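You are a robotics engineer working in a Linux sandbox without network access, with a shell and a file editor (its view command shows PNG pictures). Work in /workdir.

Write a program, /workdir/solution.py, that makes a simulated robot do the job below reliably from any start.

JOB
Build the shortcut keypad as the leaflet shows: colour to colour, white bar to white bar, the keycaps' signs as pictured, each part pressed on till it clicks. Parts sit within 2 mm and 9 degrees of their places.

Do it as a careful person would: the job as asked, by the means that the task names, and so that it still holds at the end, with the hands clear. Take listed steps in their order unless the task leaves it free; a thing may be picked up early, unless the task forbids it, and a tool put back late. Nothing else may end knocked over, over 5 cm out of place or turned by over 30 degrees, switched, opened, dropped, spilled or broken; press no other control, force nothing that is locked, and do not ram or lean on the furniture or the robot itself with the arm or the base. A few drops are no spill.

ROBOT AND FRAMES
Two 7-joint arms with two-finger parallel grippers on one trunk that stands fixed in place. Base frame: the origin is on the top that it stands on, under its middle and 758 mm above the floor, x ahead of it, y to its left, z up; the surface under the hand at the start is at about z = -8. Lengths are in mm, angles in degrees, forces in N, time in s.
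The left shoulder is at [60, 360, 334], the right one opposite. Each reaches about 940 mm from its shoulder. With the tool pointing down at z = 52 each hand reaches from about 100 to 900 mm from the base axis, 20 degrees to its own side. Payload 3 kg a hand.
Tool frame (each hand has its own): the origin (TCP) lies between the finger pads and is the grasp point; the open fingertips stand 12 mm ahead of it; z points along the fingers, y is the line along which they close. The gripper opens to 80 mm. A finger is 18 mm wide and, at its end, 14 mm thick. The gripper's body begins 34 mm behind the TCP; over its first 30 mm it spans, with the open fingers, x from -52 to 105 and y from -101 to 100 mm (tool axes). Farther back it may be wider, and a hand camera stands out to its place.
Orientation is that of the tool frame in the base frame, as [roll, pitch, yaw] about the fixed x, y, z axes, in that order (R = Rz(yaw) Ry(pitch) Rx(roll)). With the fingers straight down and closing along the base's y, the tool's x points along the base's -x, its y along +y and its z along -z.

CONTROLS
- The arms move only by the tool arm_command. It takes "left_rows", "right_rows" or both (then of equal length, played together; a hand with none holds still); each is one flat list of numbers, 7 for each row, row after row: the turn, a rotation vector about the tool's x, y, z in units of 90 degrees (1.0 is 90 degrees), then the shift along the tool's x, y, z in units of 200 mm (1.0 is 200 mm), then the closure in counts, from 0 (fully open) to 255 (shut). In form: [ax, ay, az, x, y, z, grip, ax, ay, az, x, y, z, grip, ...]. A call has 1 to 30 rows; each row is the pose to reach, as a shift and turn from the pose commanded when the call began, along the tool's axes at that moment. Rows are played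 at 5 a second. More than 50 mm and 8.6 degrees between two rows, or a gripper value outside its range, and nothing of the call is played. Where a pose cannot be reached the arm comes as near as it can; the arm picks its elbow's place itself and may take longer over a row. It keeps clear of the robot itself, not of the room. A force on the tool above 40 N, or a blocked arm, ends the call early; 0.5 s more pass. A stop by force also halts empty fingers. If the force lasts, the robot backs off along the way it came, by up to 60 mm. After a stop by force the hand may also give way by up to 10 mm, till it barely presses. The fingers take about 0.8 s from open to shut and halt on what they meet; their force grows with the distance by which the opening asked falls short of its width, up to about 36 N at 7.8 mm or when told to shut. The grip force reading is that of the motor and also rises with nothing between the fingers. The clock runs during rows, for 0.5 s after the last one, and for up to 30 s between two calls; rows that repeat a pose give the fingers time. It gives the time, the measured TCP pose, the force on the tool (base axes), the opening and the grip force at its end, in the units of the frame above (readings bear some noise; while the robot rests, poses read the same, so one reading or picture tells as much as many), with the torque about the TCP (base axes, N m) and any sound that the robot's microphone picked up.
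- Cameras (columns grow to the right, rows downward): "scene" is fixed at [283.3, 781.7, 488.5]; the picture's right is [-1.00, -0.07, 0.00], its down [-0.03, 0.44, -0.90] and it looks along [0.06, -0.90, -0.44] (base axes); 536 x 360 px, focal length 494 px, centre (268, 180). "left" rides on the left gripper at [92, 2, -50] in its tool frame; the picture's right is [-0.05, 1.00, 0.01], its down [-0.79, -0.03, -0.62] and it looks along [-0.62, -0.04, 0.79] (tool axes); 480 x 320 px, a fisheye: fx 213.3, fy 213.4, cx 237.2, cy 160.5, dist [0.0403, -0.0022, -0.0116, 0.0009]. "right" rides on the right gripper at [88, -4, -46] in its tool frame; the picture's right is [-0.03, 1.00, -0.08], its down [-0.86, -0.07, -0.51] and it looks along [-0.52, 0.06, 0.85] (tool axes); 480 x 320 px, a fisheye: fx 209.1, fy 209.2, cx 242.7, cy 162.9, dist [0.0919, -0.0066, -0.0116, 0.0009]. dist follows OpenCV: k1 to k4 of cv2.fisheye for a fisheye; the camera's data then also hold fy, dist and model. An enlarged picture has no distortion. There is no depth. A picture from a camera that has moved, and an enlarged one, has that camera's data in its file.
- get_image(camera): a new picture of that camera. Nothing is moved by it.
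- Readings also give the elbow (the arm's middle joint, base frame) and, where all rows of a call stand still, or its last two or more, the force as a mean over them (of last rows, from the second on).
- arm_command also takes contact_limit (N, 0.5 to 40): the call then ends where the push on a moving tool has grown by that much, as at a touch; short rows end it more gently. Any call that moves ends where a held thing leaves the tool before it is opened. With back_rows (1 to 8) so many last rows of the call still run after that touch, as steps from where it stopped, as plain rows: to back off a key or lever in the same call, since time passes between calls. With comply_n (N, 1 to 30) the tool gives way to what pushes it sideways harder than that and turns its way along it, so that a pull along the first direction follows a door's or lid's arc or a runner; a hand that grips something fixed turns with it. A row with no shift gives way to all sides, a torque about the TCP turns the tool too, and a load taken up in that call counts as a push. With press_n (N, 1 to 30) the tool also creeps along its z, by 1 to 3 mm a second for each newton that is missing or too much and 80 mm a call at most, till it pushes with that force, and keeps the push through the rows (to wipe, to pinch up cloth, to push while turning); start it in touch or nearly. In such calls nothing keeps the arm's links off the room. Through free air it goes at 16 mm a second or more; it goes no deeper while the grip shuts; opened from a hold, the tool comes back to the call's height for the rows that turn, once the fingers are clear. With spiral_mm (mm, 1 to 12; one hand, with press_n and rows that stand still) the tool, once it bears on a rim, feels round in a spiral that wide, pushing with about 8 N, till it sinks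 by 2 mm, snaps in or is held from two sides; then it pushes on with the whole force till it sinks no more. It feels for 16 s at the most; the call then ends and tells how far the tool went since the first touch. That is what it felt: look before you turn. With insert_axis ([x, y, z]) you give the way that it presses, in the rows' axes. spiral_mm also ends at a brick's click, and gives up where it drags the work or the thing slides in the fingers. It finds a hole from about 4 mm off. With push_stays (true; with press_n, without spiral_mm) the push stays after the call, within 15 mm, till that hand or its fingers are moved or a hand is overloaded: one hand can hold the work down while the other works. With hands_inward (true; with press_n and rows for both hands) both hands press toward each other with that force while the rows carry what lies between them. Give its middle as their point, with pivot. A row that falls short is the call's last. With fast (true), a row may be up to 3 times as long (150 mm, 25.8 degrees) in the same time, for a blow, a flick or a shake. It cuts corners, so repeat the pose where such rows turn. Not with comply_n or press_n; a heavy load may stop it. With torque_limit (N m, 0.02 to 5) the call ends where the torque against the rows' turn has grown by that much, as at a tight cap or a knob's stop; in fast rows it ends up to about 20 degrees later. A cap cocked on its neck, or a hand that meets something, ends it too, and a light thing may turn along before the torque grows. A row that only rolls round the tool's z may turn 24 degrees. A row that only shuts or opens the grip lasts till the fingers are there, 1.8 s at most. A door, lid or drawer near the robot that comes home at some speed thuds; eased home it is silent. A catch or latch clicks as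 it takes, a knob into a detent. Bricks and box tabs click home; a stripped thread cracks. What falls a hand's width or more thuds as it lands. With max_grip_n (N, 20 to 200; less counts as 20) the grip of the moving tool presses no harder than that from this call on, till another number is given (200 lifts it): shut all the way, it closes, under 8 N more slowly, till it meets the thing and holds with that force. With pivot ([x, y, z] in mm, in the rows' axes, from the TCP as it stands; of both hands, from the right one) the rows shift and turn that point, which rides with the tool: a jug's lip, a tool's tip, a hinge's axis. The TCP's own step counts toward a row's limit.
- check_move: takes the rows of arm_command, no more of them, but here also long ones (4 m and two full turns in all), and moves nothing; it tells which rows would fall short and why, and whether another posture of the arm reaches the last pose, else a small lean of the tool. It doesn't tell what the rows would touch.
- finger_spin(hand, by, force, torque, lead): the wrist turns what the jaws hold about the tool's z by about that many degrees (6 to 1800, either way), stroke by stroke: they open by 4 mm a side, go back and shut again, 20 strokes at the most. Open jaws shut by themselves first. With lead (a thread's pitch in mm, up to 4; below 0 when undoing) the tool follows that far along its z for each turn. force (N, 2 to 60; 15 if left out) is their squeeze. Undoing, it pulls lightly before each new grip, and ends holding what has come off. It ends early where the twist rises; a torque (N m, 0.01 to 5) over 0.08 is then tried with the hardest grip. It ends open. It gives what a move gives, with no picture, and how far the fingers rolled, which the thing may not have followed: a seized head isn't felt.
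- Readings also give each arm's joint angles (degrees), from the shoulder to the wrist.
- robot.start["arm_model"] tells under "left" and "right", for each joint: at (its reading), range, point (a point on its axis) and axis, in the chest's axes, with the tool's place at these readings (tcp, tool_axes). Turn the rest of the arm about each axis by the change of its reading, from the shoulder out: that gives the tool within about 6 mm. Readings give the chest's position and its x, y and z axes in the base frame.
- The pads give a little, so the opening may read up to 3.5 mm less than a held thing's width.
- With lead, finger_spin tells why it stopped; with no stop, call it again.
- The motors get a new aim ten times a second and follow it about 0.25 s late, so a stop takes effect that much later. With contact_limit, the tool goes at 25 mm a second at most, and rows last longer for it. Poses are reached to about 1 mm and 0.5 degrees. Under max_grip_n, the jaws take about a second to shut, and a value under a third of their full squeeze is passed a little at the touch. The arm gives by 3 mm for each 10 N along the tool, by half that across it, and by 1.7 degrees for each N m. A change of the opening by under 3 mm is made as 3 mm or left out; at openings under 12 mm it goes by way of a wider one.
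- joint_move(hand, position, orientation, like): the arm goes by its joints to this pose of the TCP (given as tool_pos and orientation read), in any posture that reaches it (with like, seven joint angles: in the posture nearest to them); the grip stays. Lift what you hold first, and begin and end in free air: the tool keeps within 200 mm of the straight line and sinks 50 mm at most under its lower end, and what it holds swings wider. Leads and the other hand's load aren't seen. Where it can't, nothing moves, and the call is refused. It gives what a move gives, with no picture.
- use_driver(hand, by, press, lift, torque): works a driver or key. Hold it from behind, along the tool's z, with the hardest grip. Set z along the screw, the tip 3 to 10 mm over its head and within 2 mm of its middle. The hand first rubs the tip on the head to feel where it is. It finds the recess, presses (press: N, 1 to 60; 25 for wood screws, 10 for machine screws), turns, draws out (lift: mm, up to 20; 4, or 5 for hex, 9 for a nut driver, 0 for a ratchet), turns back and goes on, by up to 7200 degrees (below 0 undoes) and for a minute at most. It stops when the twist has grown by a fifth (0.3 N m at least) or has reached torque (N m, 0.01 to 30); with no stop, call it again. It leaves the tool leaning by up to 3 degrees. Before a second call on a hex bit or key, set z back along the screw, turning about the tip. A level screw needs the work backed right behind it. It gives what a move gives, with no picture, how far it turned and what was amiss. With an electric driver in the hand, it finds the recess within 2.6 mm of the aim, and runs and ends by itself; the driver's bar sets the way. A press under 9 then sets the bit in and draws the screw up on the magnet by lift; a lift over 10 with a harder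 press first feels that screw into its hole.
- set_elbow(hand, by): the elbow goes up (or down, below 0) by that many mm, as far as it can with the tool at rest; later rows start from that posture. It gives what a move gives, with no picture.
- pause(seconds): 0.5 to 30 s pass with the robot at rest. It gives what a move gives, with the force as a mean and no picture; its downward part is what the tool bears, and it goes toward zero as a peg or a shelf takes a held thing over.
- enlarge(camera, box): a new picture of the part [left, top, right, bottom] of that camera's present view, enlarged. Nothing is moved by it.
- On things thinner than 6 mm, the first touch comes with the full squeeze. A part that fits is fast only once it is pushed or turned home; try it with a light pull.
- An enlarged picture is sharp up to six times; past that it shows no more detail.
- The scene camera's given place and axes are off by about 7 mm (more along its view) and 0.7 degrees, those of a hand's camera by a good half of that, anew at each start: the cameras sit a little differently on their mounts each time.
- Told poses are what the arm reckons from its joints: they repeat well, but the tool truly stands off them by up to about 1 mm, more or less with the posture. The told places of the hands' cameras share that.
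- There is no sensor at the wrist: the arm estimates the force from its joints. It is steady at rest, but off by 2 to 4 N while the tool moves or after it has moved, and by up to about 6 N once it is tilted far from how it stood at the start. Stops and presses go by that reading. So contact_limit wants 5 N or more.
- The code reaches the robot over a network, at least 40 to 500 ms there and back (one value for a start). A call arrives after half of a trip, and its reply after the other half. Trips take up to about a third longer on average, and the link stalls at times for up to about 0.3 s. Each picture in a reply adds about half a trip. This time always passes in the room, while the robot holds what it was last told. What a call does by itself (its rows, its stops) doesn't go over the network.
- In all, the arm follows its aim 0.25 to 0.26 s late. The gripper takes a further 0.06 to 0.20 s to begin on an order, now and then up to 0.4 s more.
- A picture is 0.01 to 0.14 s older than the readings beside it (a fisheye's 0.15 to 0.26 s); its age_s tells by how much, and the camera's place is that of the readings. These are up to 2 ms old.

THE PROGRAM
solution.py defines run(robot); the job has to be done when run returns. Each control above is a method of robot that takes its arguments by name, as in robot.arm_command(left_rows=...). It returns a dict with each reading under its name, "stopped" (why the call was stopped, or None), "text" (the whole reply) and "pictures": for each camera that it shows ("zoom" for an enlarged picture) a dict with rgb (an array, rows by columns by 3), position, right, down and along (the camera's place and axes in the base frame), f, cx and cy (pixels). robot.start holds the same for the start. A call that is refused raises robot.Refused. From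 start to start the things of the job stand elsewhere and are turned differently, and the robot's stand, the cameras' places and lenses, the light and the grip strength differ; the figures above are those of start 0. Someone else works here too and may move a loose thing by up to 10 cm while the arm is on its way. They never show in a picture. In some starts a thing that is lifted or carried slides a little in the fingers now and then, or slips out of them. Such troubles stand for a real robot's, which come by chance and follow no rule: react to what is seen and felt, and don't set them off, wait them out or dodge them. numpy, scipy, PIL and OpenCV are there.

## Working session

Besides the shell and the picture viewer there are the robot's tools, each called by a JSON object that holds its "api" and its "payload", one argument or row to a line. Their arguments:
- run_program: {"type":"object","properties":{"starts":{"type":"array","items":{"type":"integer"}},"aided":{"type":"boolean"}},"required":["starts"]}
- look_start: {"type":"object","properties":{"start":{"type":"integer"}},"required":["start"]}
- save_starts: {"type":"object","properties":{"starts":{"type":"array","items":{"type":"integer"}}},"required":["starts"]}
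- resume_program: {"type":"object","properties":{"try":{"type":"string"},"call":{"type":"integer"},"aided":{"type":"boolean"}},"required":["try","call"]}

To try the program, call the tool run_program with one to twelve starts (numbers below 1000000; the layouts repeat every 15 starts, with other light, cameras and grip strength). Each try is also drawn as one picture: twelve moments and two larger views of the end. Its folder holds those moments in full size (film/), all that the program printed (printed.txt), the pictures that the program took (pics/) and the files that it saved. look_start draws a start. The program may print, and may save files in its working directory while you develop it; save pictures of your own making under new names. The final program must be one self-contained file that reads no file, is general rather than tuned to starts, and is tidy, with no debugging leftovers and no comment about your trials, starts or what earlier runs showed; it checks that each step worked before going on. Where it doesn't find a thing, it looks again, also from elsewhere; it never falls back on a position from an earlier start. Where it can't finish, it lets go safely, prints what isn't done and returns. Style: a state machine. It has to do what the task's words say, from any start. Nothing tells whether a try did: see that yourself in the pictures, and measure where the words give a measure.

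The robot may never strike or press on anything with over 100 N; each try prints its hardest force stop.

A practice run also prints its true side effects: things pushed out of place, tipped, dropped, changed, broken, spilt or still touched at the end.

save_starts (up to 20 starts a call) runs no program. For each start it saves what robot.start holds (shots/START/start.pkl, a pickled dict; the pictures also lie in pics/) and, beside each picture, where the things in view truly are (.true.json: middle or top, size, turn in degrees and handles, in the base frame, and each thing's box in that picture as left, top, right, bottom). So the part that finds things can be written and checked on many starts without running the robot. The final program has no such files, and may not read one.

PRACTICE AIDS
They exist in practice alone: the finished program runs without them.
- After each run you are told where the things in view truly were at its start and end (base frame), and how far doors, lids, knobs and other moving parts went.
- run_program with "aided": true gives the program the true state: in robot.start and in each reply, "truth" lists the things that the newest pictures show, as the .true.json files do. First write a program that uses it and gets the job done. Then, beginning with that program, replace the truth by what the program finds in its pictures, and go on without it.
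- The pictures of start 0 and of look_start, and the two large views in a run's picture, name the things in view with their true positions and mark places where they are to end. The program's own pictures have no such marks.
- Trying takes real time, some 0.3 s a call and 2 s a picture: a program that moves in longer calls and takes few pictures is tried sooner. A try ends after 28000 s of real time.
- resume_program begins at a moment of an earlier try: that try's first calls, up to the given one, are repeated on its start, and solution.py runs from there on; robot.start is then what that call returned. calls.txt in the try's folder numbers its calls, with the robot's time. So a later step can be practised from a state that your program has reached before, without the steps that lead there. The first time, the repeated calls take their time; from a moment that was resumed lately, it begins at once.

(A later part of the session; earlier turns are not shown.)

```bash
cd /workdir && cat src/f_arm.py src/g_bench.py
```

```text
# ---------------------------------------------------------------- arms

DOWN = np.diag([-1.0, 1.0, -1.0, 1.0])
FINGERTIP = 12.0
WRIST = 207.0
STIFFNESS = 3.3


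def tool_pose(position, heading, tilt=0.0):
    """Fingers down, the camera looking toward heading; a tilt turns its look further down."""
    return upright(position, heading) @ frame(turn=(0, tilt, 0)) @ DOWN


class Trouble(Exception):
    """A step did not work out."""


class Linkage:
    """An arm's joints: where they put the tool, and which postures leave it free to move on."""

    SPARE = np.array([30, 20, 30, 7, 30, 15, 25])

    def __init__(self, model, chest):
        self.axes, self.points, self.zero = np.array(model["axis"]), np.add(model["point"], chest), np.array(model["at"])
        self.low, self.high = np.transpose(model["range"])
        self.tool = frame(np.add(model["tcp"], chest))
        self.tool[:3, :3] = np.transpose(model["tool_axes"])

    def place(self, joints):
        pose = np.eye(4)
        for axis, point, angle in zip(self.axes, self.points, joints - self.zero):
            pose = pose @ frame(point, axis * angle) @ frame(-point)
        return pose @ self.tool

    def cramps(self, joints):
        """How near each joint is to its end, how far the upper arm is wound round and how far it leans aside."""
        nearness = np.maximum(1 - np.minimum(joints - self.low, self.high - joints) / self.SPARE, 0)
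        return np.r_[3 * nearness ** 2, joints[2] / 70, joints[1] * np.sin(np.radians(joints[2])) / 20]

    def eased(self, tool, seed, pull):
        """The easiest posture for this pose of the tool; the stronger the pull, the nearer it stays to the seed."""
        def misfit(joints):
            error = inv(tool) @ self.place(joints)
            return np.r_[error[:3, 3] / 2, turn_of(error), self.cramps(joints), pull * (joints - seed)]

        return least_squares(misfit, seed, max_nfev=30).x

    def easier(self, joints, free):
        """A clearly easier posture for the same pose, if there is one on whose way the tool sways only where it is free."""
        tool, cramp = self.place(joints), norm(self.cramps(joints))
        if cramp < 0.6:
            return None
        outward = self.axes[0, 2] * bearing(tool[:3, 3] - self.points[0])
        postures = [self.eased(tool, np.r_[outward, 10, 0, 150, side, 30, joints[6]], 0) for side in (-30, 30)]
        postures += [self.eased(tool, joints, pull) for pull in (0.004, 0.012, 0.03, 0.06)]
        postures = [posture for posture in postures if norm(self.cramps(posture)) < cramp - 0.3]
        postures.sort(key=lambda posture: norm(self.cramps(posture)) + norm(posture - joints) / 500)
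        return next((posture for posture in postures if all(free(self.place(way)) for way in np.linspace(joints, posture, 7))), None)


class Arm:
    def __init__(self, robot, side):
        self.robot, self.side = robot, side
        self.reading = robot.start
        self.linkage = Linkage(robot.start["arm_model"][side], robot.start["chest position"])
        self.root = self.linkage.points[0]
        self.shoulder = self.root[:2]
        self.wrist_sense = np.sign(self.linkage.axes[6, 2])
        self.easy_heading = (self.linkage.low[6] + self.linkage.high[6]) / 2 * self.wrist_sense
        self.lens = robot.start["pictures"][side]
        self.mount = Mount(inv(self.pose) @ camera_pose(self.lens))
        self.opening = self.gap
        self.clicked = self.holding = False

    @property
    def pose(self):
        pose = frame(self.reading[self.side + "_tool_pos"])
        pose[:3, :3] = Rotation.from_euler("xyz", self.reading[self.side + "_orientation"], degrees=True).as_matrix()
        return pose

    @property
    def gap(self):
        return self.reading[self.side + "_finger_gap"]

    @property
    def joints(self):
        return np.array(self.reading[self.side + "_joint angles"], float)

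    @property
    def cramped(self):
        return norm(self.linkage.cramps(self.joints)) > 1.3

    @property
    def force(self):
        return np.array(self.reading[self.side + "_wrist_force"])

    def radius(self, point):
        return norm(point[..., :2] - self.shoulder, axis=-1)

    def handy(self, point):
        """The nearest place (x, y) over which the hand can rise and turn freely."""
        return self.shoulder + unit(point[:2] - self.shoulder) * np.clip(self.radius(point), 350, 600)

    def slack(self, tool):
        """By how much (mm) this pose lies within reach, neither too near the shoulder nor too far from it."""
        x, y, z = apply(inv(tool), self.root) + (0, 0, WRIST)
        return min(norm((x, y, z * (2.2 if z < 0 else 1.5))) - 280, 660 - np.hypot(np.hypot(x, y) - 88, z))

    def twist(self, pose):
        """How far the wrist is turned from the middle of its range at this pose."""
        return wrap(yaw_of(pose @ DOWN) - bearing(pose[:2, 3] - self.shoulder) - self.easy_heading)

    def path(self, *stations, step=35.0, turn=8.0):
        """Poses from here through the stations, within the wrist's range and clear of the arm's own foot."""
        twist = self.joints[6] * self.wrist_sense - self.easy_heading
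        ends, poses = [], []
        for pose in (self.pose,) + stations:
            change = wrap(self.twist(pose) - twist)
            twist = self.twist(pose) if ends and abs(change) > 20 else twist + change
            heading = bearing(pose[:2, 3] - self.shoulder) + self.easy_heading + twist
            ends.append(np.r_[pose[:3, 3], heading, turn_of(upright((0, 0, 0), -heading) @ pose @ DOWN)])
        for start, end in zip(ends, ends[1:]):
            span = end - start
            count = int(max(norm(span[:3]) / step, norm(span[3:]) / turn)) + 1
            closest = min(self.radius(start), self.radius(end), 300)
            for now in start + np.outer(np.arange(1, count + 1) / count, span):
                now[:2] = self.shoulder + unit(now[:2] - self.shoulder) * max(self.radius(now), closest)
                poses.append(upright(now[:3], now[3]) @ frame(turn=now[4:]) @ DOWN)
        return poses

    def rows(self, poses):
        back, closure = inv(self.pose), round(255 * (1 - np.clip(self.opening, 0, 80) / 80))
        numbers, last = [], np.zeros(3)
        for step in back @ np.array(poses):
            turn = turn_of(step)
            last = min(turn, turn - 360 * unit(turn), key=lambda either: norm(either - last))
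            numbers += [float(v) for v in (*last / 90, *step[:3, 3] / 200, closure)]
        return {self.side + "_rows": numbers}

    def note(self, reading):
        self.reading = reading
        self.clicked |= any(word in str(reading.get("heard")) for word in ("snap", "click"))
        self.holding &= self.gap > self.opening + 0.5 and "left the tool" not in str(reading["stopped"])

    def play(self, poses, **options):
        """Plays the poses as rows; gives the reason if they were stopped."""
        for first in range(0, len(poses) - 1, 29):
            self.note(self.robot.arm_command(**self.rows(poses[first:first + 30]), **options))
            if self.reading["stopped"]:
                break
        return self.reading["stopped"]

    def reaches(self, *stations):
        """Whether the arm can pass through these poses from where it is."""
        poses = self.path(*stations)
        try:
            return "short" not in self.robot.check_move(**self.rows(poses[::-(len(poses) // 30 + 1)][::-1]))["text"]
        except self.robot.Refused:
            return False

    def go(self, *stations, step=35.0, slack=4):
        """Moves through free air by way of these poses and settles at the last, within slack mm and degrees."""
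        goal = stations[-1]
        for way in (stations, (goal,)):
            stopped = self.play(self.path(*way, goal, step=step))
            if stopped:
                raise Trouble(stopped)
            if alike(self.pose, goal, slack, slack):
                return
            if not alike(self.pose, goal, 20, 10):
                break
        raise Trouble("the arm fell short of its pose")

    def relax(self, free=lambda tool: True):
        """Eases the posture with the tool in place, as rows wind the arm up and stall at the ends of its joints."""
        for _ in range(4):
            before = self.joints
            offset = self.pose @ inv(self.linkage.place(before))
            like = self.linkage.easier(before, lambda tool: free(offset @ tool))
            if like is None:
                break
            with suppress(self.robot.Refused):
                self.note(self.robot.joint_move(hand=self.side, position=self.reading[self.side + "_tool_pos"],
                                                orientation=self.reading[self.side + "_orientation"], like=like.tolist()))
            if norm(self.joints - like) > norm(before - like) / 2:
                break

    def centre(self, goal, tolerance):
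        """Brings the tool right over the goal by little hops, as the motors ignore smaller moves."""
        for _ in range(3):
            if norm((self.pose - goal)[:2, 3]) < tolerance:
                break
            over = at_height(goal, self.pose[2, 3])
            self.go(raised(over, 2), over)

    def rise(self, by, step=None, give=False, **options):
        """Goes up (or down) in short rows, giving way to a push from the side if told so; gives the reason of a stop."""
        aside = 0.1 * max(norm(self.force[:2]) - 3, 0) * unit(self.force[:2]) * give
        end = frame((*aside, by)) @ self.pose
        return self.play(self.path(end, end, step=step or max(1.0, abs(by) / 8)), **options)

    def feel(self):
        """Feels round for the way in, and pushes in lightly."""
        self.play([self.pose] * 6, press_n=12, spiral_mm=2, insert_axis=[float(v) for v in -self.pose[2, :3]])

    def press(self, force, lowest):
        """Pushes straight down, harder by steps, till something clicks or this force or height is reached."""
        for _ in range(11):
            missing = force - self.force[2]
            if self.clicked or missing < 2 or self.pose[2, 3] < lowest:
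                break
            if self.rise(-np.clip(missing, 4, 7) / STIFFNESS, give=True):
                break

    def ease(self):
        """Takes the push off."""
        for _ in range(3):
            if self.force[2] > 5:
                self.rise((self.force[2] - 1) / STIFFNESS)

    def open(self, opening):
        self.opening, self.holding = opening, False
        self.play([self.pose] * 2)

    def grip(self, width):
        """Closes no further than a firm hold takes, so that nothing is squeezed out of the fingers."""
        self.open(0.79 * width)
        self.holding = self.opening + 0.8 < self.gap < width + 2

    def look(self, points):
        """An enlarged picture that shows these points."""
        local = apply(inv(self.pose @ self.mount.true), points)
        local[:, 2] = np.maximum(local[:, 2], 0.5 * norm(local[:, :2], axis=1))
        lens, size = self.lens, np.array(self.lens["rgb"].shape[1::-1])
        matrix = np.array([[lens["f"], 0, lens["cx"]], [0, lens["fy"], lens["cy"]], [0, 0, 1]])
        pixels = cv2.fisheye.projectPoints(local[None], np.zeros(3), np.zeros(3), matrix,
                                           np.array(lens["dist"], float))[0][0]
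        low = np.clip(pixels.min(0), 0, size - 40)
        high = np.clip(pixels.max(0), low + 40, size)
        reply = self.robot.enlarge(camera=self.side, box=[int(v) for v in (*low, *high)])
        return View(reply["pictures"]["zoom"], self.mount, self.gap)

    def aimed(self, target, distance, heading, tilt):
        """The tool pose at which the camera looks at the target from this distance."""
        camera = tool_pose((0, 0, 0), heading, tilt) @ self.mount.true
        return tool_pose(target - camera[:3, 3] - distance * camera[:3, 2], heading, tilt)

    def park(self):
        """Goes high over the shoulder, out of the other arm's way."""
        parked = tool_pose((self.shoulder[0] + 150, self.shoulder[1], 700), 0)
        if not alike(self.pose, parked, 60, 60):
            high = tool_pose((*self.handy(self.pose[:3, 3]), 520), yaw_of(self.pose @ DOWN))
            for station in (high, parked):
                self.go(station, slack=100)
                self.relax()


# ---------------------------------------------------------------- what is known of the desk

SURE, CLEAR = 0.5, 0.75
RESTING = (5, 5, 3, 0.1, 0.1, 10)
LOOSE = (5, 5, 5, 3, 3, 5)
LEANING = (4, 4, 4, 10, 10, 10)


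def best(fits):
    return max(fits, key=lambda fit: fit[1])


class Bench:
    def __init__(self):
        self.case = Thing("case", case_shape())
        self.parts = leaflet_steps()
        self.size = 1.0
        self.level = 15.0
        self.touched = False
        self.room = np.zeros((0, 3))
        self.decoys = []
        self.paints = {colour: chroma_of(colour) for colour in SOCKETS}

    def points(self, pose, nominal):
        return apply(pose, np.multiply(nominal, self.size))

    def centre(self, thing):
        return self.points(thing.pose, thing.middle)

    def seat(self, part):
        return self.case.pose @ frame(part.seat * self.size)

    def floors(self):
        return self.level + self.size * np.array(FLOORS)

    def underside(self, part, pose):
        return self.points(pose, part.shape.corners)[:, 2].min() - part.shape.corners[:, 2].min()

    def laid(self, part, attitude, place):
        """The pose in which the part, turned as the attitude is, rests with its middle over the place."""
        x, y, _ = self.points(attitude, part.middle)
        return frame(np.subtract(place, (x, y, self.underside(part, attitude)))) @ attitude

    def hub(self):
        """The middle of the work."""
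        places = np.array([self.centre(thing) for thing in self.parts + [self.case]])
        return (places.min(0) + places.max(0)) / 2

    def place_case(self, pose):
        self.case.pose, self.case.found = upright(pose[:3, 3], yaw_of(pose)), True
        for part in self.parts:
            if part.seated:
                part.pose = self.seat(part)

    def seen(self, view, pose):
        return inv(view.camera) @ pose @ scaled(self.size)

    def blockers(self, view, thing):
        """The fingers and the other parts in the view."""
        others = [part for part in self.parts if part.found and part is not thing
                  and view.shows(view.project(self.centre(part)), -250)]
        return [(finger_shape(view.gap), inv(view.mount.true))] + [(p.shape, self.seen(view, p.pose)) for p in others]

    def settle(self, view, thing, guess, spread, reaches=(1.2, 0.7, 0.4, 0.4)):
        """The pose near the guess that fits the view, and how well (0 to 1)."""
        pivot, idle = guess[:3, 3], guess[:3, 2] * (thing is not self.case and thing.round)

        def moved(x):
            return frame(pivot + x[:3], x[3:] - idle * (idle @ x[3:])) @ frame(-pivot) @ guess

        x, (agreement,) = refine([(view, thing.shape, self.blockers(view, thing))],
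                                 lambda x: [self.seen(view, moved(x))], np.zeros(6), spread, reaches)
        return moved(x), agreement

    def find(self, view, thing, guesses, reach, spread, tries=1, grain=0.7):
        """Like settle, for the best of many guesses that may be up to reach mm off; a tie goes to the first guess."""
        ranked = search(view, thing.shape, [self.seen(view, guess) for guess in guesses], reach, grain,
                        self.blockers(view, thing))
        starts = []
        for _, index, shift in ranked:
            if len(starts) < tries and not any(alike(guesses[index], start, np.inf, 40)
                                               and abs(tilt_of(guesses[index]) - tilt_of(start)) < 5 for start in starts):
                middle = self.points(guesses[index], thing.shape.table[:, :3].mean(0))
                starts.append(frame(view.on_level(view.project(middle) + shift, middle[2]) - middle) @ guesses[index])
        fits = [self.settle(view, thing, start, spread, (1.7 * grain, grain, 0.5, 0.4)) for start in starts]
        fits.append(self.settle(view, thing, guesses[0], spread, (0.7, 0.5, 0.4)))
        return max(fits, key=lambda fit: fit[1] + 0.04 * alike(fit[0], guesses[0], np.inf, 20))

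    def levelled(self, view, thing, pose, by):
        """The pose moved along the line of sight till it is higher by this much."""
        middle = self.points(pose, thing.shape.table[:, :3].mean(0))
        sight = middle - view.camera[:3, 3]
        return frame(sight * by / sight[2]) @ pose

    def fathom(self, view, part, pose, spread):
        """Settles the part from several distances, which its outline tells least; a knob, whose rims lie close, also from aside."""
        starts = [self.levelled(view, part, pose, by) for by in (0, -0.8, 0.8, -1.8, 1.8)]
        starts += [frame(aside) @ pose for aside in disc(0.9, 0, sides=6) if part.round]
        return best(self.settle(view, part, start, spread, (0.8, 0.6, 0.4, 0.4)) for start in starts)

    def find_loose(self, view, part, last, reach, may_have_fallen=True):
        """The part near its last pose: standing at that height, unless it fits far better lying or on another floor."""
        turns = [(0, 0, yaw_of(last) + wrap(turn, part.period)) for turn in range(0, part.period, 7)]
        on_end = [frame(turn=turn) for turn in ([turns[0], (180, 0, 0)] if part.round else turns)]
        ways = [(on_end, RESTING, 4, 0), (part.lying, RESTING, 12, 0.05), ([last] + part.leaning, LEANING, 6, 0.15)]
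        height, fits = self.underside(part, last), [(last, 0)]
        heights = [height] + [z for z in self.floors() if abs(z - height) > 1]
        for (attitudes, spread, tries, handicap), z in itertools.product(ways, heights):
            x, y, _ = self.points(self.levelled(view, part, last, z - height), part.middle)
            guesses = [self.laid(part, attitude, (x, y, z)) for attitude in attitudes]
            pose, agreement = self.find(view, part, guesses, reach, spread, tries)
            if agreement > 0.6 * SURE:
                pose, agreement = self.fathom(view, part, pose, spread)
            fits.append((pose, agreement - handicap - self.flaws(view, part, pose)))
            if fits[-1][1] > CLEAR or not may_have_fallen:
                break
        pose, agreement = best(fits)
        error = min(self.floors() - self.underside(part, pose), key=abs)
        on_desk = self.underside(part, pose) < self.floors().min() + 6
        pose = self.levelled(view, part, pose, error * (abs(error) < 1.8 or on_desk))
        if tilt_of(pose) < TIPPED:
            return upright(pose[:3, 3], yaw_of(pose)), agreement
        rolls = range(0, 360, 180 if part.kind == "display" else 90)
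        return min((spun(pose, roll) for roll in rolls), key=lambda same: norm(turn_of(inv(last) @ same))), agreement

    def find_held(self, view, part, held):
        """The part in the fingers, in which it may have slid and swung from its pose held."""
        fits = [self.settle(view, part, view.tool @ held, LOOSE)]
        if fits[0][1] < CLEAR + 0.1:
            pads = frame((0, 0, FINGERTIP - 2))
            fits += [self.settle(view, part, view.tool @ pads @ frame((x, 0, z), (0, swing, 0)) @ inv(pads) @ held, LOOSE)
                     for x in (-4, -2, 0, 2, 4) for z in (0, 2.5) for swing in (-18, -9, 0, 9, 18)]
        return self.fathom(view, part, best(fits)[0], LOOSE)

    def flaws(self, view, part, pose):
        """What it costs a fit that much of the part is out of sight, or that its hue is not that of its socket."""
        outline = Outline(view, part.shape, self.seen(view, pose), self.blockers(view, part))
        cost = 2 * max(0.6 - outline.in_sight, 0)
        if part.colour:
            chroma, wanted = outline.chroma(part.colour), self.paints[part.colour]
            cost += (norm(chroma - wanted * np.clip(chroma @ wanted / (wanted @ wanted), 0.4, 2)) / 0.6) ** 2
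        return cost

    def give_up_place(self, part):
        part.found = False
        self.decoys.append(self.centre(part))

    def doubt(self, part, place):
        """What it costs a sighting to lie far from where the part should be, or where one has proved false."""
        return (norm((place - part.expected)[:2]) / 400) ** 2 + 0.15 * sum(norm((place - d)[:2]) < 12 for d in self.decoys)

    def share_out(self, parts, sightings):
        """Gives each of the parts a place of its own from the sightings, (part, merit, pose), where there is one."""
        taken = [self.centre(other) for other in self.parts if other.found and other not in parts]
        places, merits, poses = [], np.zeros((len(parts), len(sightings))), {}
        for part, merit, pose in sorted(sightings, key=lambda sighting: sighting[1]):
            middle = self.points(pose, part.middle)
            if all(norm(middle - other) > 8 for other in taken):
                column = next((k for k, place in enumerate(places) if norm(middle - place) < 10), len(places))
                places[column:column + 1] = [middle]
                merits[parts.index(part), column], poses[part, column] = merit ** 2, pose
        columns = dict(zip(*linear_sum_assignment(-merits)))
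        for row, part in enumerate(parts):
            part.found = (part, columns.get(row)) in poses
            part.pose = poses.get((part, columns.get(row)), part.pose)

    def find_case(self, view, guess, reach, yaws):
        """The case near a rough guess, whatever its distance."""
        sight = guess[:3, 3] - view.camera[:3, 3]
        guesses = [frame(sight * farther) @ spun(guess, yaw) for yaw in yaws for farther in np.linspace(-0.12, 0.12, 9)]
        pose, _ = self.find(view, self.case, guesses, reach, (20, 20, 20, 0.5, 0.5, 5), grain=1.2)
        return self.settle(view, self.case, pose, (20, 20, 20, 1, 1, 5))

    def track_case(self, view, reach):
        """Updates the case, and with it the camera's height, from a close view; it is lost if it isn't within reach mm."""
        pose, agreement = self.find(view, self.case, [at_height(self.case.pose, self.level)], reach, (3, 3, 0.15, 0.02, 0.02, 2))
        if agreement < SURE:
            self.case.found = False
            raise Trouble("the case is not where it was")
        drift = 0.4 * np.clip(pose[2, 3] - self.level, -0.5, 0.5)
        view.mount.true = raised(view.mount.true, drift)
        self.place_case(raised(pose, -drift))

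    def calibrate(self, mount, sightings):
        """Finds the camera's true mount and the case's pose and size from (view, the case in that camera's frame)."""
        views, guess, sample = [view for view, _ in sightings], self.case.pose, self.case.shape.table[::10, :3]
        spread = np.r_[4, 4, 4, 0.5, 0.5, 0.5, 15, 15, 15, 9, 5, [0.3, 0.3, 0.3, 0.05, 0.05, 0.05] * len(views)]

        def poses_of(x):
            case = guess @ upright(x[6:9], x[9]) @ scaled(1 + x[10] / 100)
            return [inv(view.tool @ frame(play[:3], play[3:]) @ mount.told @ frame(x[:3], x[3:6])) @ case
                    for view, play in zip(views, x[11:].reshape(-1, 6))]

        def misfit(x):
            offsets = [view.pixels(apply(pose, sample)) - view.pixels(apply(sighted, sample))
                       for pose, (view, sighted) in zip(poses_of(x), sightings)]
            return np.r_[3 * np.ravel(offsets), x / spread]

        x = least_squares(misfit, np.zeros(len(spread)), x_scale=spread, max_nfev=20).x
        terms = [(view, self.case.shape, self.blockers(view, self.case)) for view in views]
        x, agreements = refine(terms, poses_of, x, spread, (0.6, 0.4))
        if min(agreements) < 0.8 * SURE or abs(x[11:]).max() > 1.5:
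            raise Trouble("the views of the case disagree")
        mount.true, mount.calibrated = mount.told @ frame(x[:3], x[3:6]), True
        self.size = 1 + x[10] / 100
        self.place_case(guess @ upright(x[6:9], x[9]))
        outlines = [Outline(view, shape, pose, blockers) for (view, shape, blockers), pose in zip(terms, poses_of(x))]
        if self.touched:
            felt, self.level = self.level, self.case.pose[2, 3]
            self.correct_height(mount, felt - self.level)
        else:
            self.level = self.case.pose[2, 3]
            self.paints = {colour: np.median([outline.chroma(colour) for outline in outlines], 0) for colour in SOCKETS}

    def correct_height(self, mount, error):
        mount.true = raised(mount.true, -error)
        self.level += error
        self.place_case(raised(self.case.pose, error))

    def stand_off(self, view, part, pose):
        """How far a part seen at this pose has yet to go into its seat; None if it hasn't entered it."""
        seat = self.seat(part)
        middle = self.points(pose, part.middle)
        sight, offset = unit(middle - view.camera[:3, 3]), middle - self.points(seat, part.middle)
        offset -= sight * np.clip(offset[:2] @ sight[:2] / (sight[:2] @ sight[:2]), -2.5, 2.5)
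        turn = inv(seat) @ pose
        turned = max(tilt_of(turn), 0 if part.round else abs(wrap(yaw_of(turn), part.period)))
        return offset[2] if norm(offset[:2]) < 1.2 and turned < 8 and offset[2] < part.entry else None
```

```bash
cd /workdir && cat src/h_plan.py
```

```text
# ---------------------------------------------------------------- planning

# Boxes in the tool's frame around the gripper's body, the camera and the wrist.
HAND = np.array([[[-45, -102, -200], [32, 102, -34]], [[20, -22, -200], [120, 22, -38]], [[-60, -85, -400], [85, 85, -110]]])
SKIRT = oblong(165, 204, -34, 37)
# How near the robot lets the tool come to its mast, by the angle between the mast and the tool's heading.
KEEP_OFF = np.array([[0, 35, 50, 70, 90, 110, 132, 152, 180], [83, 85, 103, 123, 131, 127, 104, 127, 137]])
HEADROOM = 25.0
LEAN, STEEPEST = 12.0, 49.0
ARM_CHANGE, UNSAFE = 6.0, 50.0

# grasp: the tool's pose in the part's frame. A plan ends on the seat, turned by yaw, or else at a resting place.
Plan = namedtuple("Plan", "cost arm part grasp yaw rest")
# A tool pose that has failed: those within the angle of it cost more from then on.
Mishap = namedtuple("Mishap", "arm tool angle cost")


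def cheapest(plans):
    return min(plans, key=lambda plan: plan.cost)


def dearer(plan, by):
    return plan._replace(cost=plan.cost + by)


def clearance(tool, boxes, points):
    """The least distance of the points from boxes that ride on the tool; below zero inside."""
    local = apply(inv(tool), points)[:, None]
    beyond = np.maximum(boxes[:, 0] - local, local - boxes[:, 1])
    return (norm(beyond.clip(0), axis=2) + beyond.max(2).clip(max=0)).min(initial=99)


def lowest(tool):
    """The height of the hand's lowest point."""
    return apply(tool, np.vstack([oblong(18, 60, FINGERTIP), SKIRT]))[:, 2].min()


def strain(radius):
    """What it costs an arm to work at this distance from its shoulder."""
    return (max(290 - radius, 0) / 50) ** 2 + (max(radius - 680, 0) / 40) ** 2


class Planner:
    def __init__(self, bench, arms):
        self.bench, self.arms = bench, arms
        self.mishaps = []
        self.tray = self.board_rim = np.zeros((0, 3))

    def width(self, part, grasp):
        return np.ptp(part.shape.corners @ grasp[:3, 1]) * self.bench.size + 2 * part.shape.table[:, 16].max()

    def finger_room(self, part, pose, grasp):
        """The opening for this grasp, and the room that it leaves between the fingers and other things."""
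        bench, tool, shut = self.bench, pose @ grasp, self.width(part, grasp) / 2
        near = [other for other in bench.parts if other is not part and other.found and alike(other.pose, pose, 80, 180)]
        points = np.vstack([bench.points(other.pose, other.shape.table[:, :3]) for other in near]
                           + [bench.points(bench.case.pose, CASE_RIM), self.board_rim])
        points = points[points[:, 2] > apply(tool, oblong(18, 18, FINGERTIP))[:, 2].min()]
        for margin in (4.5, 3.2, 2.0):
            half = shut + margin
            fingers = np.array([[[-9, shut, -60], [9, half + 14, 12]], [[-9, -half - 14, -60], [9, -shut, 12]],
                                [[-12, -half - 32, -60], [12, half + 32, -14]]])
            room = clearance(tool, fingers, points)
            if room > margin - 1:
                break
        return 2 * half, room

    def hand_room(self, tool):
        room = self.bench.room
        return clearance(tool, HAND, room[norm(room[:, :2] - tool[:2, 3], axis=1) < 260])

    def low_room(self, tool):
        """The room between the hand and the kit, which it only comes near when it leans far or reaches down to the desk."""
        bench = self.bench
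        if apply(tool, SKIRT)[:, 2].min() > bench.level + HEADROOM + 2:
            return 99
        points = [bench.points(part.pose, part.shape.corners) for part in bench.parts if part.found]
        return clearance(tool, HAND, np.vstack(points + [bench.points(bench.case.pose, CASE_RIM), self.tray, self.board_rim]))

    def body_room(self, tool):
        """How far the hand is from where the robot stops it, at its mast and at the thicker feet of its arms."""
        posts = np.array([(0, 0)] + [arm.shoulder for arm in self.arms])
        toward = posts - apply(tool, [(0, 0, -50), (0, 0, -150)])[:, None, :2]
        return (norm(toward, axis=2) - (0, 74, 74) - np.interp(abs(wrap(bearing(toward.T).T - yaw_of(tool @ DOWN))), *KEEP_OFF)).min()

    def reach_cost(self, arm, tool):
        """How awkward this pose of the tool, and the one over it, is for the arm."""
        slack = arm.slack(at_height(tool, self.bench.level + HEADROOM + 19))
        cost = sum((max(25 - margin, 0) / 14) ** 2 + 10 * (margin < 2) for margin in (slack, self.body_room(tool)))
        cost += 0.6 * (arm.twist(tool) / 150) ** 8 + max(1.5 * tool[2, 0], -4 * tool[2, 0])
        return cost + sum(m.cost for m in self.mishaps if m.arm is arm and alike(tool, m.tool, 12, m.angle))

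    def cost(self, arm, part, pose, grasp):
        """How awkward it is to hold the part at this pose with this grasp."""
        tool = pose @ grasp
        cost = self.reach_cost(arm, tool)
        if cost > UNSAFE:
            return cost
        cost += (max(3 - self.finger_room(part, pose, grasp)[1], 0) / 1.5) ** 3
        room = min(self.hand_room(tool), 4 * self.low_room(tool))
        return cost + (max(30 - room, 0) / 14) ** 3 + UNSAFE * (room < 0)

    def grasps(self, part):
        """Upright and leaning grasps. Pads flat on a keycap's slopes would shoot it out, so upright ones take its corners."""
        grasps = []
        for heading in range(0, 360, min(part.period, 90)):
            hold = upright((0, 0, part.hold * self.bench.size), heading)
            grasps += [hold @ tool_pose((0, 0, FINGERTIP), turn) for turn in ((-37, 37) if part.kind == "keycap" else (0,))]
            grasps += [hold @ tool_pose((way * part.tip, 0, 0), 0, way * LEAN) @ frame((way * 9, 0, -FINGERTIP)) for way in (1, -1)]
        return grasps

    def lying_grasps(self, part):
        """Grasps across a tipped part, with a corner of the pads round its middle and the fingertips over the floor."""
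        bench = self.bench
        underside = bench.underside(part, part.pose)
        floor = underside + max(min(bench.floors() - underside, key=abs), 0)
        across = bearing(min(part.pose[:3, :2].T, key=lambda axis: abs(axis[2])))
        tools = [tool_pose(bench.centre(part), across + turn, lean) @ frame((4, 0, 3.5 - FINGERTIP))
                 for turn in range(0, 360, 90) for lean in (-LEAN, 0, 30)]
        return [inv(part.pose) @ raised(tool, max(floor + 1.2 - lowest(tool), 0)) for tool in tools]

    def endings(self, arm, part, grasp):
        """(cost, yaw) of the best way to seat the part with this grasp."""
        seat, endings = self.bench.seat(part), []
        for yaw in range(0, 360, part.period):
            ahead = apply(inv(spun(seat, yaw) @ grasp), self.bench.points(self.bench.case.pose, (0, -20, 0)))
            blind = max(-ahead[0], 0) / 60
            endings.append((self.cost(arm, part, spun(seat, yaw), grasp) + blind ** 2, yaw))
        return min(endings)

    def free_spots(self, part):
        """Places among the parts' first ones that lie far from all others."""
        others = np.array([other.pose[:3, 3] for other in self.bench.parts if other is not part])
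        room = np.minimum(cKDTree(others[:, :2]).query(self.tray[:, :2])[0], 50)
        room -= 0.05 * norm(self.tray - self.tray.mean(0), axis=1)
        spots = []
        for spot in self.tray[np.argsort(-room)]:
            if len(spots) < 5 and all(norm(spot - other) > 30 for other in spots):
                spots.append(spot)
        return spots

    def resting(self, arm, part, grasp, spots):
        """The best way to leave the part at one of the spots, as nearly upright as the hand can lean."""
        axis, plans = inv(grasp)[:3, 2], []
        lean = np.clip(bearing((-axis[2], axis[0])), -LEAN, STEEPEST)
        for spot, heading in itertools.product(spots, range(0, 360, 45)):
            rest = self.bench.laid(part, tool_pose(spot, heading, lean) @ inv(grasp), spot)
            rest = raised(rest, max(spot[2] + 1 - lowest(rest @ grasp), 0))
            turn = abs(arm.twist(rest @ grasp) - arm.twist(part.pose @ grasp))
            plans.append(Plan(self.cost(arm, part, rest, grasp) + tilt_of(rest) / 8 + turn / 300, arm, part, grasp, None, rest))
        return cheapest(plans)

    def shifting(self, part, working, spots):
        """The best way to take the part, also a tipped one, to one of the spots."""
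        plans = []
        for arm, grasp in itertools.product(self.arms, self.lying_grasps(part) if part.tipped else self.grasps(part)):
            plan = self.resting(arm, part, grasp, spots)
            plans.append(dearer(plan, self.cost(arm, part, part.pose, grasp) + ARM_CHANGE * (arm is not working)))
        return cheapest(plans)

    def lay_out_tray(self):
        """Notes the flat stretch on which the parts stand, but for the display's holder, and about where it ends."""
        display, *places = [part.pose[:3, 3] for part in self.bench.parts if part.found or part.kind == "display"]
        z = np.median(places, axis=0)[2]
        places = np.array([place[:2] for place in places if abs(place[2] - z) < 8])
        grid = np.array(list(itertools.product(*(np.arange(a, b, 4.0) for a, b in zip(places.min(0), places.max(0))))))
        walls = ConvexHull(places).equations
        grid = grid[((grid @ walls[:, :2].T + walls[:, 2]).max(1) < -8) & (norm(grid - display[:2], axis=1) > 60)]
        self.tray = np.c_[grid, np.full(len(grid), z)]
        middle, (length, width), yaw = cv2.minAreaRect(np.float32(places))
        self.board_rim = apply(upright((*middle, z - 3), yaw), rim(oblong(length + 22, width + 22, 0)))

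    def plans(self, part, working):
        """Ways to seat the part straight away, and ways to stand it somewhere handier first."""
        if part.tipped:
            return [], [self.shifting(part, working, self.free_spots(part))]
        options = [(arm, grasp) for arm in self.arms for grasp in self.grasps(part)]
        picks = [self.cost(arm, part, part.pose, grasp) + ARM_CHANGE * (arm is not working) for arm, grasp in options]
        endings = [self.endings(arm, part, grasp) for arm, grasp in options]
        direct = [Plan(pick + cost, arm, part, grasp, yaw, None)
                  for (arm, grasp), pick, (cost, yaw) in zip(options, picks, endings)]
        if cheapest(direct).cost < min(picks) + min(endings)[0] + 3 and min(picks) < 6:
            return direct, []
        relays = []
        for spot, yaw in itertools.product(self.free_spots(part), range(0, part.period, 30)):
            rest = upright(spot, yaw)
            there = [self.cost(arm, part, rest, grasp) for arm, grasp in options]
            for (arm, grasp), pick, drop in zip(options, picks, there):
                onward = min(again + cost + ARM_CHANGE * (other is not arm)
                             for (other, _), again, (cost, _) in zip(options, there, endings))
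                relays.append(Plan(3 + pick + drop + onward, arm, part, grasp, None, rest))
        return direct, relays

    def clearing(self, part, working):
        """Ways to move the part's nearest neighbour away, each with what the part then costs."""
        loose = [other for other in self.bench.parts if other is not part and other.found and not other.seated]
        other = min(loose, key=lambda other: norm(other.pose[:3, 3] - part.pose[:3, 3]), default=None)
        if other is None or not alike(other.pose, part.pose, 45, 180):
            return []
        other.found = False
        onward = min(plan.cost for plans in self.plans(part, working) for plan in plans)
        other.found = True
        spots = [spot for spot in self.free_spots(other) if norm(spot - part.pose[:3, 3]) > 45]
        return [dearer(self.shifting(other, working, spots[:2]), 4 + onward)] if spots else []

    def best(self, part, working):
        direct, relays = self.plans(part, working)
        return cheapest(direct + relays + (self.clearing(part, working) if relays else []))

    def case_shift(self):
        """How far the case has to slide so that no seat lies too close to an arm's foot."""
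        away = min((self.bench.seat(part)[:2, 3] - arm.shoulder for part in self.bench.parts for arm in self.arms), key=norm)
        return np.r_[unit(away) * max(176 - norm(away), 0), 0]

    def case_handle(self, arm):
        """The best way to take hold of the case: by a part that sits, or by a shaft in place of its knob."""
        bench = self.bench
        handles = [part for part in bench.parts if part.round or part.seated and part.kind != "keycap"]
        return cheapest(Plan(self.cost(arm, part, bench.seat(part), grasp), arm, part, grasp, 0, None)
                        for part in handles for grasp in self.grasps(part))

    def route(self, arm, goal, floor):
        """Stations to the goal that keep the tool over the floor height and the hand off what stands about."""
        start = arm.pose
        enough, routes = min(22, self.hand_room(start), self.hand_room(goal)) - 2, []
        detours = [[]] + [[arm.handy(place)] for place in (self.bench.hub(), start[:3, 3], goal[:3, 3])]
        for extra, detour in itertools.product((0, 60, 140, 300), detours):
            up, over = (at_height(pose, max(pose[2, 3], floor + extra)) for pose in (start, goal))
            between = [frame((*(place - pose[:2, 3]), 0)) @ pose for place in detour for pose in (up, over)]
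            stations = [up, up] * bool(up[2, 3] > start[2, 3] + 1) + between + [over, over, goal]
            room = min(self.hand_room(pose) for pose in arm.path(*stations))
            if room >= enough and arm.reaches(*stations):
                return stations
            if min(enough, 0) < room < enough:
                routes.append((room, stations))
        return next((stations for _, stations in sorted(routes, key=lambda r: -r[0]) if arm.reaches(*stations)), None)
```

```bash
cd /workdir && sed -n 1,260p src/i_job.py
```

```text
# ---------------------------------------------------------------- the state machine

PATIENCE = 40
NUDGES = (0, 0.8, -0.8, 0)
SLIDES = (0, 0, 35, -35)
TOUCH = 8


class Job:
    """Each state is a method that checks its own work and gives the next state; a Trouble leads to recover."""

    def __init__(self, robot):
        self.robot = robot
        self.arms = [Arm(robot, side) for side in ("left", "right")]
        self.bench = Bench()
        self.planner = Planner(self.bench, self.arms)
        self.plan = self.held = self.gripped = None
        self.attempt = []
        self.mapped = False
        self.rounds = self.probes = self.pushes = self.surveys = self.slides = 0

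    def run(self):
        state = self.park
        while state:
            try:
                state = state()
            except (Trouble, self.robot.Refused) as trouble:
                print(f"Setback in {state.__name__}: {trouble}")
                self.rounds += 1
                state = None if state == self.finish else self.recover if self.rounds <= PATIENCE else self.finish
        missing = [part.name for part in self.bench.parts if not part.seated]
        print("Not fitted: " + ", ".join(missing) if missing else "The keypad is built.")

    # Helpers

    def route(self, goal):
        """A way to the goal with the fingers, and what they hold, above all the parts."""
        below = apply(self.held, self.plan.part.shape.corners)[:, 2].max() if self.arm.holding else FINGERTIP
        return self.planner.route(self.arm, goal, 450 if self.arm.pose[2, 3] > 600 else self.bench.level + HEADROOM + below)

    def relax(self):
        """Eases the arm as far as the hand has room to sway."""
        hand_room, start = self.planner.hand_room, self.arm.pose
        floor, enough = min(lowest(start), self.bench.level + HEADROOM + 20) - 4, min(hand_room(start), 30) - 4
        self.arm.relax(lambda tool: lowest(tool) > floor and hand_room(tool) > enough)

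    def move(self, goal):
        stations = self.route(goal)
        if not stations:
            raise Trouble("no way leads there")
        self.arm.go(*stations)
        self.relax()

    def view_from(self, goals):
        """Travels to the first of these high poses that is free and in reach; tells whether there was one."""
        routes = (self.route(goal) for goal in goals if self.planner.hand_room(goal) > 20 and self.arm.reaches(goal))
        stations = next(filter(None, routes), None)
        if stations:
            self.arm.go(*stations, slack=45)
            self.relax()
        return bool(stations)

    def loosen(self):
        """If the arm is cramped, takes the empty hand to where it can be eased."""
        arm = self.arm
        if arm.cramped:
            above = at_height(arm.pose, max(arm.pose[2, 3], self.bench.level + 95))
            places = [arm.handy(place) for place in (above[:3, 3], self.bench.hub())]
            self.view_from(frame((*(place - above[:2, 3]), higher)) @ above for higher in (0, 100) for place in places)

    def use(self, arm):
        """Makes this arm the working one and parks the other."""
        self.arms[arm is self.arms[0]].park()
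        self.arm = arm

    def overlook(self, target, distance, heading, tilt):
        """Takes the camera to look at the target from high up, as nearly so as the arm can."""
        if not self.arm.holding:
            self.loosen()
            self.arm.opening = 80
        choices = itertools.product((0, 25, -25), (0, 50, 100), (0, 12), (0, 60, -80))
        if not self.view_from(self.arm.aimed(target + (ahead, 0, 0), distance + farther, heading + turn, tilt + lean)
                              for turn, ahead, lean, farther in choices):
            raise Trouble("no view from above is in reach")

    def close_up(self, part, margin):
        return self.arm.look(around(self.bench.centre(part), norm(part.extent) / 2 + margin))

    def spot_case(self, tops):
        """Checks the likeliest places for the case in enlarged pictures."""
        bench = self.bench
        for _, guess in sorted((case for top in tops for case in top.cases()), key=lambda case: -case[0])[:5]:
            view = self.arm.look(around(guess[:3, 3], 85))
            pose, agreement = bench.find_case(view, guess, 22, range(-27, 28, 3))
            if agreement > SURE:
                bench.place_case(upright(view.on_level(view.project(pose[:3, 3]), bench.level), yaw_of(pose)))
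                return True
        return False

    def spot_parts(self, wanted, overview):
        """Checks the likeliest places for these parts in enlarged pictures; gives (part, merit, pose)."""
        bench, views, sightings = self.bench, [], []
        top, strays = TopView(overview, bench.level + 12), len(wanted) < 4
        taken = [overview.on_level(overview.project(bench.centre(part)), bench.level + 12) for part in bench.parts if part.found]
        for part in wanted:
            spots = [(score - bench.doubt(part, pose[:3, 3]), pose[:3, 3]) for score, pose in top.parts(part)
                     if all(norm(pose[:3, 3] - other) > 10 for other in taken)]
            for score, spot in sorted(spots, key=lambda spot: -spot[0])[:4 if part.colour and not strays else 8]:
                view = next((v for v in views if v.shows(v.project(around(spot, part.extent[0]))).all()), None)
                if view is None:
                    view = self.arm.look(around(spot + np.clip(top.places.mean((0, 1)) - spot, -35, 35), 80))
                    views.append(view)
                guess = frame((*spot[:2], bench.floors()[0]))
                pose, agreement = bench.find_loose(view, part, guess, part.extent[0] / 2 + 2, strays)
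                merit = agreement + (score - bench.doubt(part, spot)) / 2
                if merit > SURE:
                    sightings.append((part, merit, pose))
        return sightings

    def track_held(self):
        """Measures how the part sits in the fingers; unless it has slid, the grip's height counts too."""
        bench, part = self.bench, self.plan.part
        view = self.close_up(part, 6)
        pose, agreement = bench.find_held(view, part, self.held)
        if agreement < SURE * (0.7 if alike(pose, view.tool @ self.held, 1.2, 3) else 1):
            raise Trouble(f"the {part.name} is not seen in the fingers")
        sunk = (view.tool @ self.gripped - pose)[2, 3]
        part.pose = bench.levelled(view, part, pose, 0.6 * sunk * (abs(sunk) < 1))
        self.held = inv(view.tool) @ part.pose

    def case_view(self):
        """A picture of the part and of the case's marks near its seat."""
        bench, part = self.bench, self.plan.part
        marks = bench.case.shape.table[:, :3]
        marks = bench.points(bench.case.pose, marks[norm(marks - part.seat, axis=1) < (85 if part.round else 60)])
        return self.arm.look(np.vstack([marks, around(bench.centre(part), 20)]))

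    def goal(self):
        """The tool's pose once the held part is where the plan wants it."""
        plan = self.plan
        return (spun(self.bench.seat(plan.part), plan.yaw) if plan.rest is None else plan.rest) @ inv(self.held)

    def let_go(self):
        part = self.plan.part
        part.pose, self.gripped = self.arm.pose @ self.held, None
        self.arm.ease()
        self.arm.open(self.planner.finger_room(part, part.pose, inv(self.held))[0])
        self.lift()

    def lift(self):
        """Rises clear of the parts, and out of a steep lean, in which the wrist is near its end."""
        pose, z = self.arm.pose, self.bench.level + HEADROOM + FINGERTIP + 8
        if pose[2, 3] < z and tilt_of(pose @ DOWN) > 2 * LEAN:
            pose = tool_pose(pose[:3, 3], yaw_of(pose @ DOWN))
        self.arm.go(at_height(pose, max(pose[2, 3], z)), step=12, slack=10)

    # States

    def park(self):
        for arm in self.arms[::-1]:
            arm.park()
        return self.choose

    def choose(self):
        """Picks the next thing to do."""
        bench = self.bench
        part = next((part for part in bench.parts if not part.seated), None)
        self.rounds += 1
        if part is None or self.rounds > PATIENCE:
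            return self.finish
        if not bench.case.found:
            return self.scout if bench.case.pose is None else self.find_case
        if not self.mapped:
            return self.map_room
        if not self.arm.mount.calibrated:
            return self.calibrate
        if not bench.touched:
            return self.touch
        if self.slides < len(SLIDES) and norm(self.planner.case_shift()) > 8:
            self.plan = self.planner.case_handle(self.arm)
            if self.plan.cost < 10:
                return self.slide_case
        if not part.found:
            return self.survey
        self.plan = self.planner.best(part, self.arm)
        if self.plan.cost > UNSAFE:
            bench.give_up_place(part)
            self.planner.mishaps, self.mapped = [], self.rounds < PATIENCE / 2
            raise Trouble(f"there is no safe way to take the {part.name}")
        return self.approach if self.plan.arm is self.arm else self.change_arm

    def scout(self):
        """Looks over the whole desk for the case and the cluster of parts, and picks the arm for them."""
        bench = self.bench
        for side, x, y in ((0, 290, 80), (1, 290, -80), (0, 380, 200), (1, 380, -200)):
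            self.use(self.arms[side])
            self.arm.go(self.arm.aimed(np.array([x, y, 0]), 540, 0, 32))
            self.arm.relax()
            tops = [TopView(self.arm.look(disc(230, bench.level, x, across)), bench.level) for across in (-330, 0, 330)]
            if not self.spot_case(tops):
                continue
            spots = []
            for part in bench.parts[1:7]:
                seen = [spot for top in tops for spot in top.parts(part) if not alike(spot[1], bench.case.pose, 75, 180)]
                spots += sorted(seen, key=lambda spot: -spot[0])[:5]
            cluster = densest(spots, bench.centre(bench.case))
            for part in bench.parts:
                part.pose, part.expected = frame(cluster), cluster
            work = np.vstack([disc(100, 0, *cluster[:2])] + [bench.seat(part)[:3, 3] for part in bench.parts])
            self.use(min(self.arms, key=lambda arm: max(map(strain, arm.radius(work))) - arm.radius(work).min() / 1000))
            return self.choose
        print("The case was not found.")
        return self.finish

    def map_room(self):
        """Finds the tall things that the hand has to keep off."""
        bench, views = self.bench, []
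        target = bench.hub() + (120, -30, 0)
        for offset in ((30, 70, 0), (80, 0, 0), (30, -70, 0), (-10, 10, 0)):
            self.overlook(target + offset, 470, 0, 12)
            views.append(self.arm.look(oblong(440, 620, bench.level, target[0] + 60, target[1])))
        points = stereo_points(views)
        points = points[(points[:, 2] > bench.level + 34) & np.all([arm.radius(points) > 150 for arm in self.arms], 0)]
        points = points[cKDTree(points).query_ball_point(points, 8, return_length=True) >= 4]
        bench.room, self.mapped = np.unique(np.rint(points / 8), axis=0) * 8, True
        return self.choose

    def find_case(self):
        """Looks for the case around its last place."""
        bench = self.bench
        self.surveys += 1
        centre = bench.centre(bench.case)
        self.overlook((centre + bench.hub()) / 2, 400, (0, 35, -35)[self.surveys % 3], 26)
        if not self.spot_case([TopView(self.arm.look(around(centre, 220)), bench.level)]):
            raise Trouble("the case is not in view")
        return self.carry if self.arm.holding else self.choose

    def calibrate(self):
        """Views the case from all round, which shows how the camera truly sits and how large the kit is."""
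        arm, bench, sightings = self.arm, self.bench, []
        easy = bearing(bench.case.pose[:2, 3] - arm.shoulder) + arm.easy_heading
        arm.opening = 80
        for turn, tilt, distance in ((-120, 0, 250), (-70, 0, 150), (-20, 25, 270), (25, 15, 160), (75, 0, 150), (120, 0, 220)):
            if not self.view_from(arm.aimed(bench.case.pose[:3, 3], away, easy + turn, lean)
                                  for away, lean in ((distance, tilt), (150, 0), (250, 0), (330, 15))):
                continue
            view = arm.look(bench.points(bench.case.pose, 1.2 * MARKS))
            pose, agreement = bench.find_case(view, bench.case.pose, 15, (0, -2.5, 2.5))
            if agreement > SURE:
                sightings.append((view, bench.seen(view, pose)))
                bench.place_case(pose)
        bench.case.found = False
        if len(sightings) < 4:
            raise Trouble("the case was seen from too few sides")
        bench.calibrate(arm.mount, sightings)
        return self.choose
```

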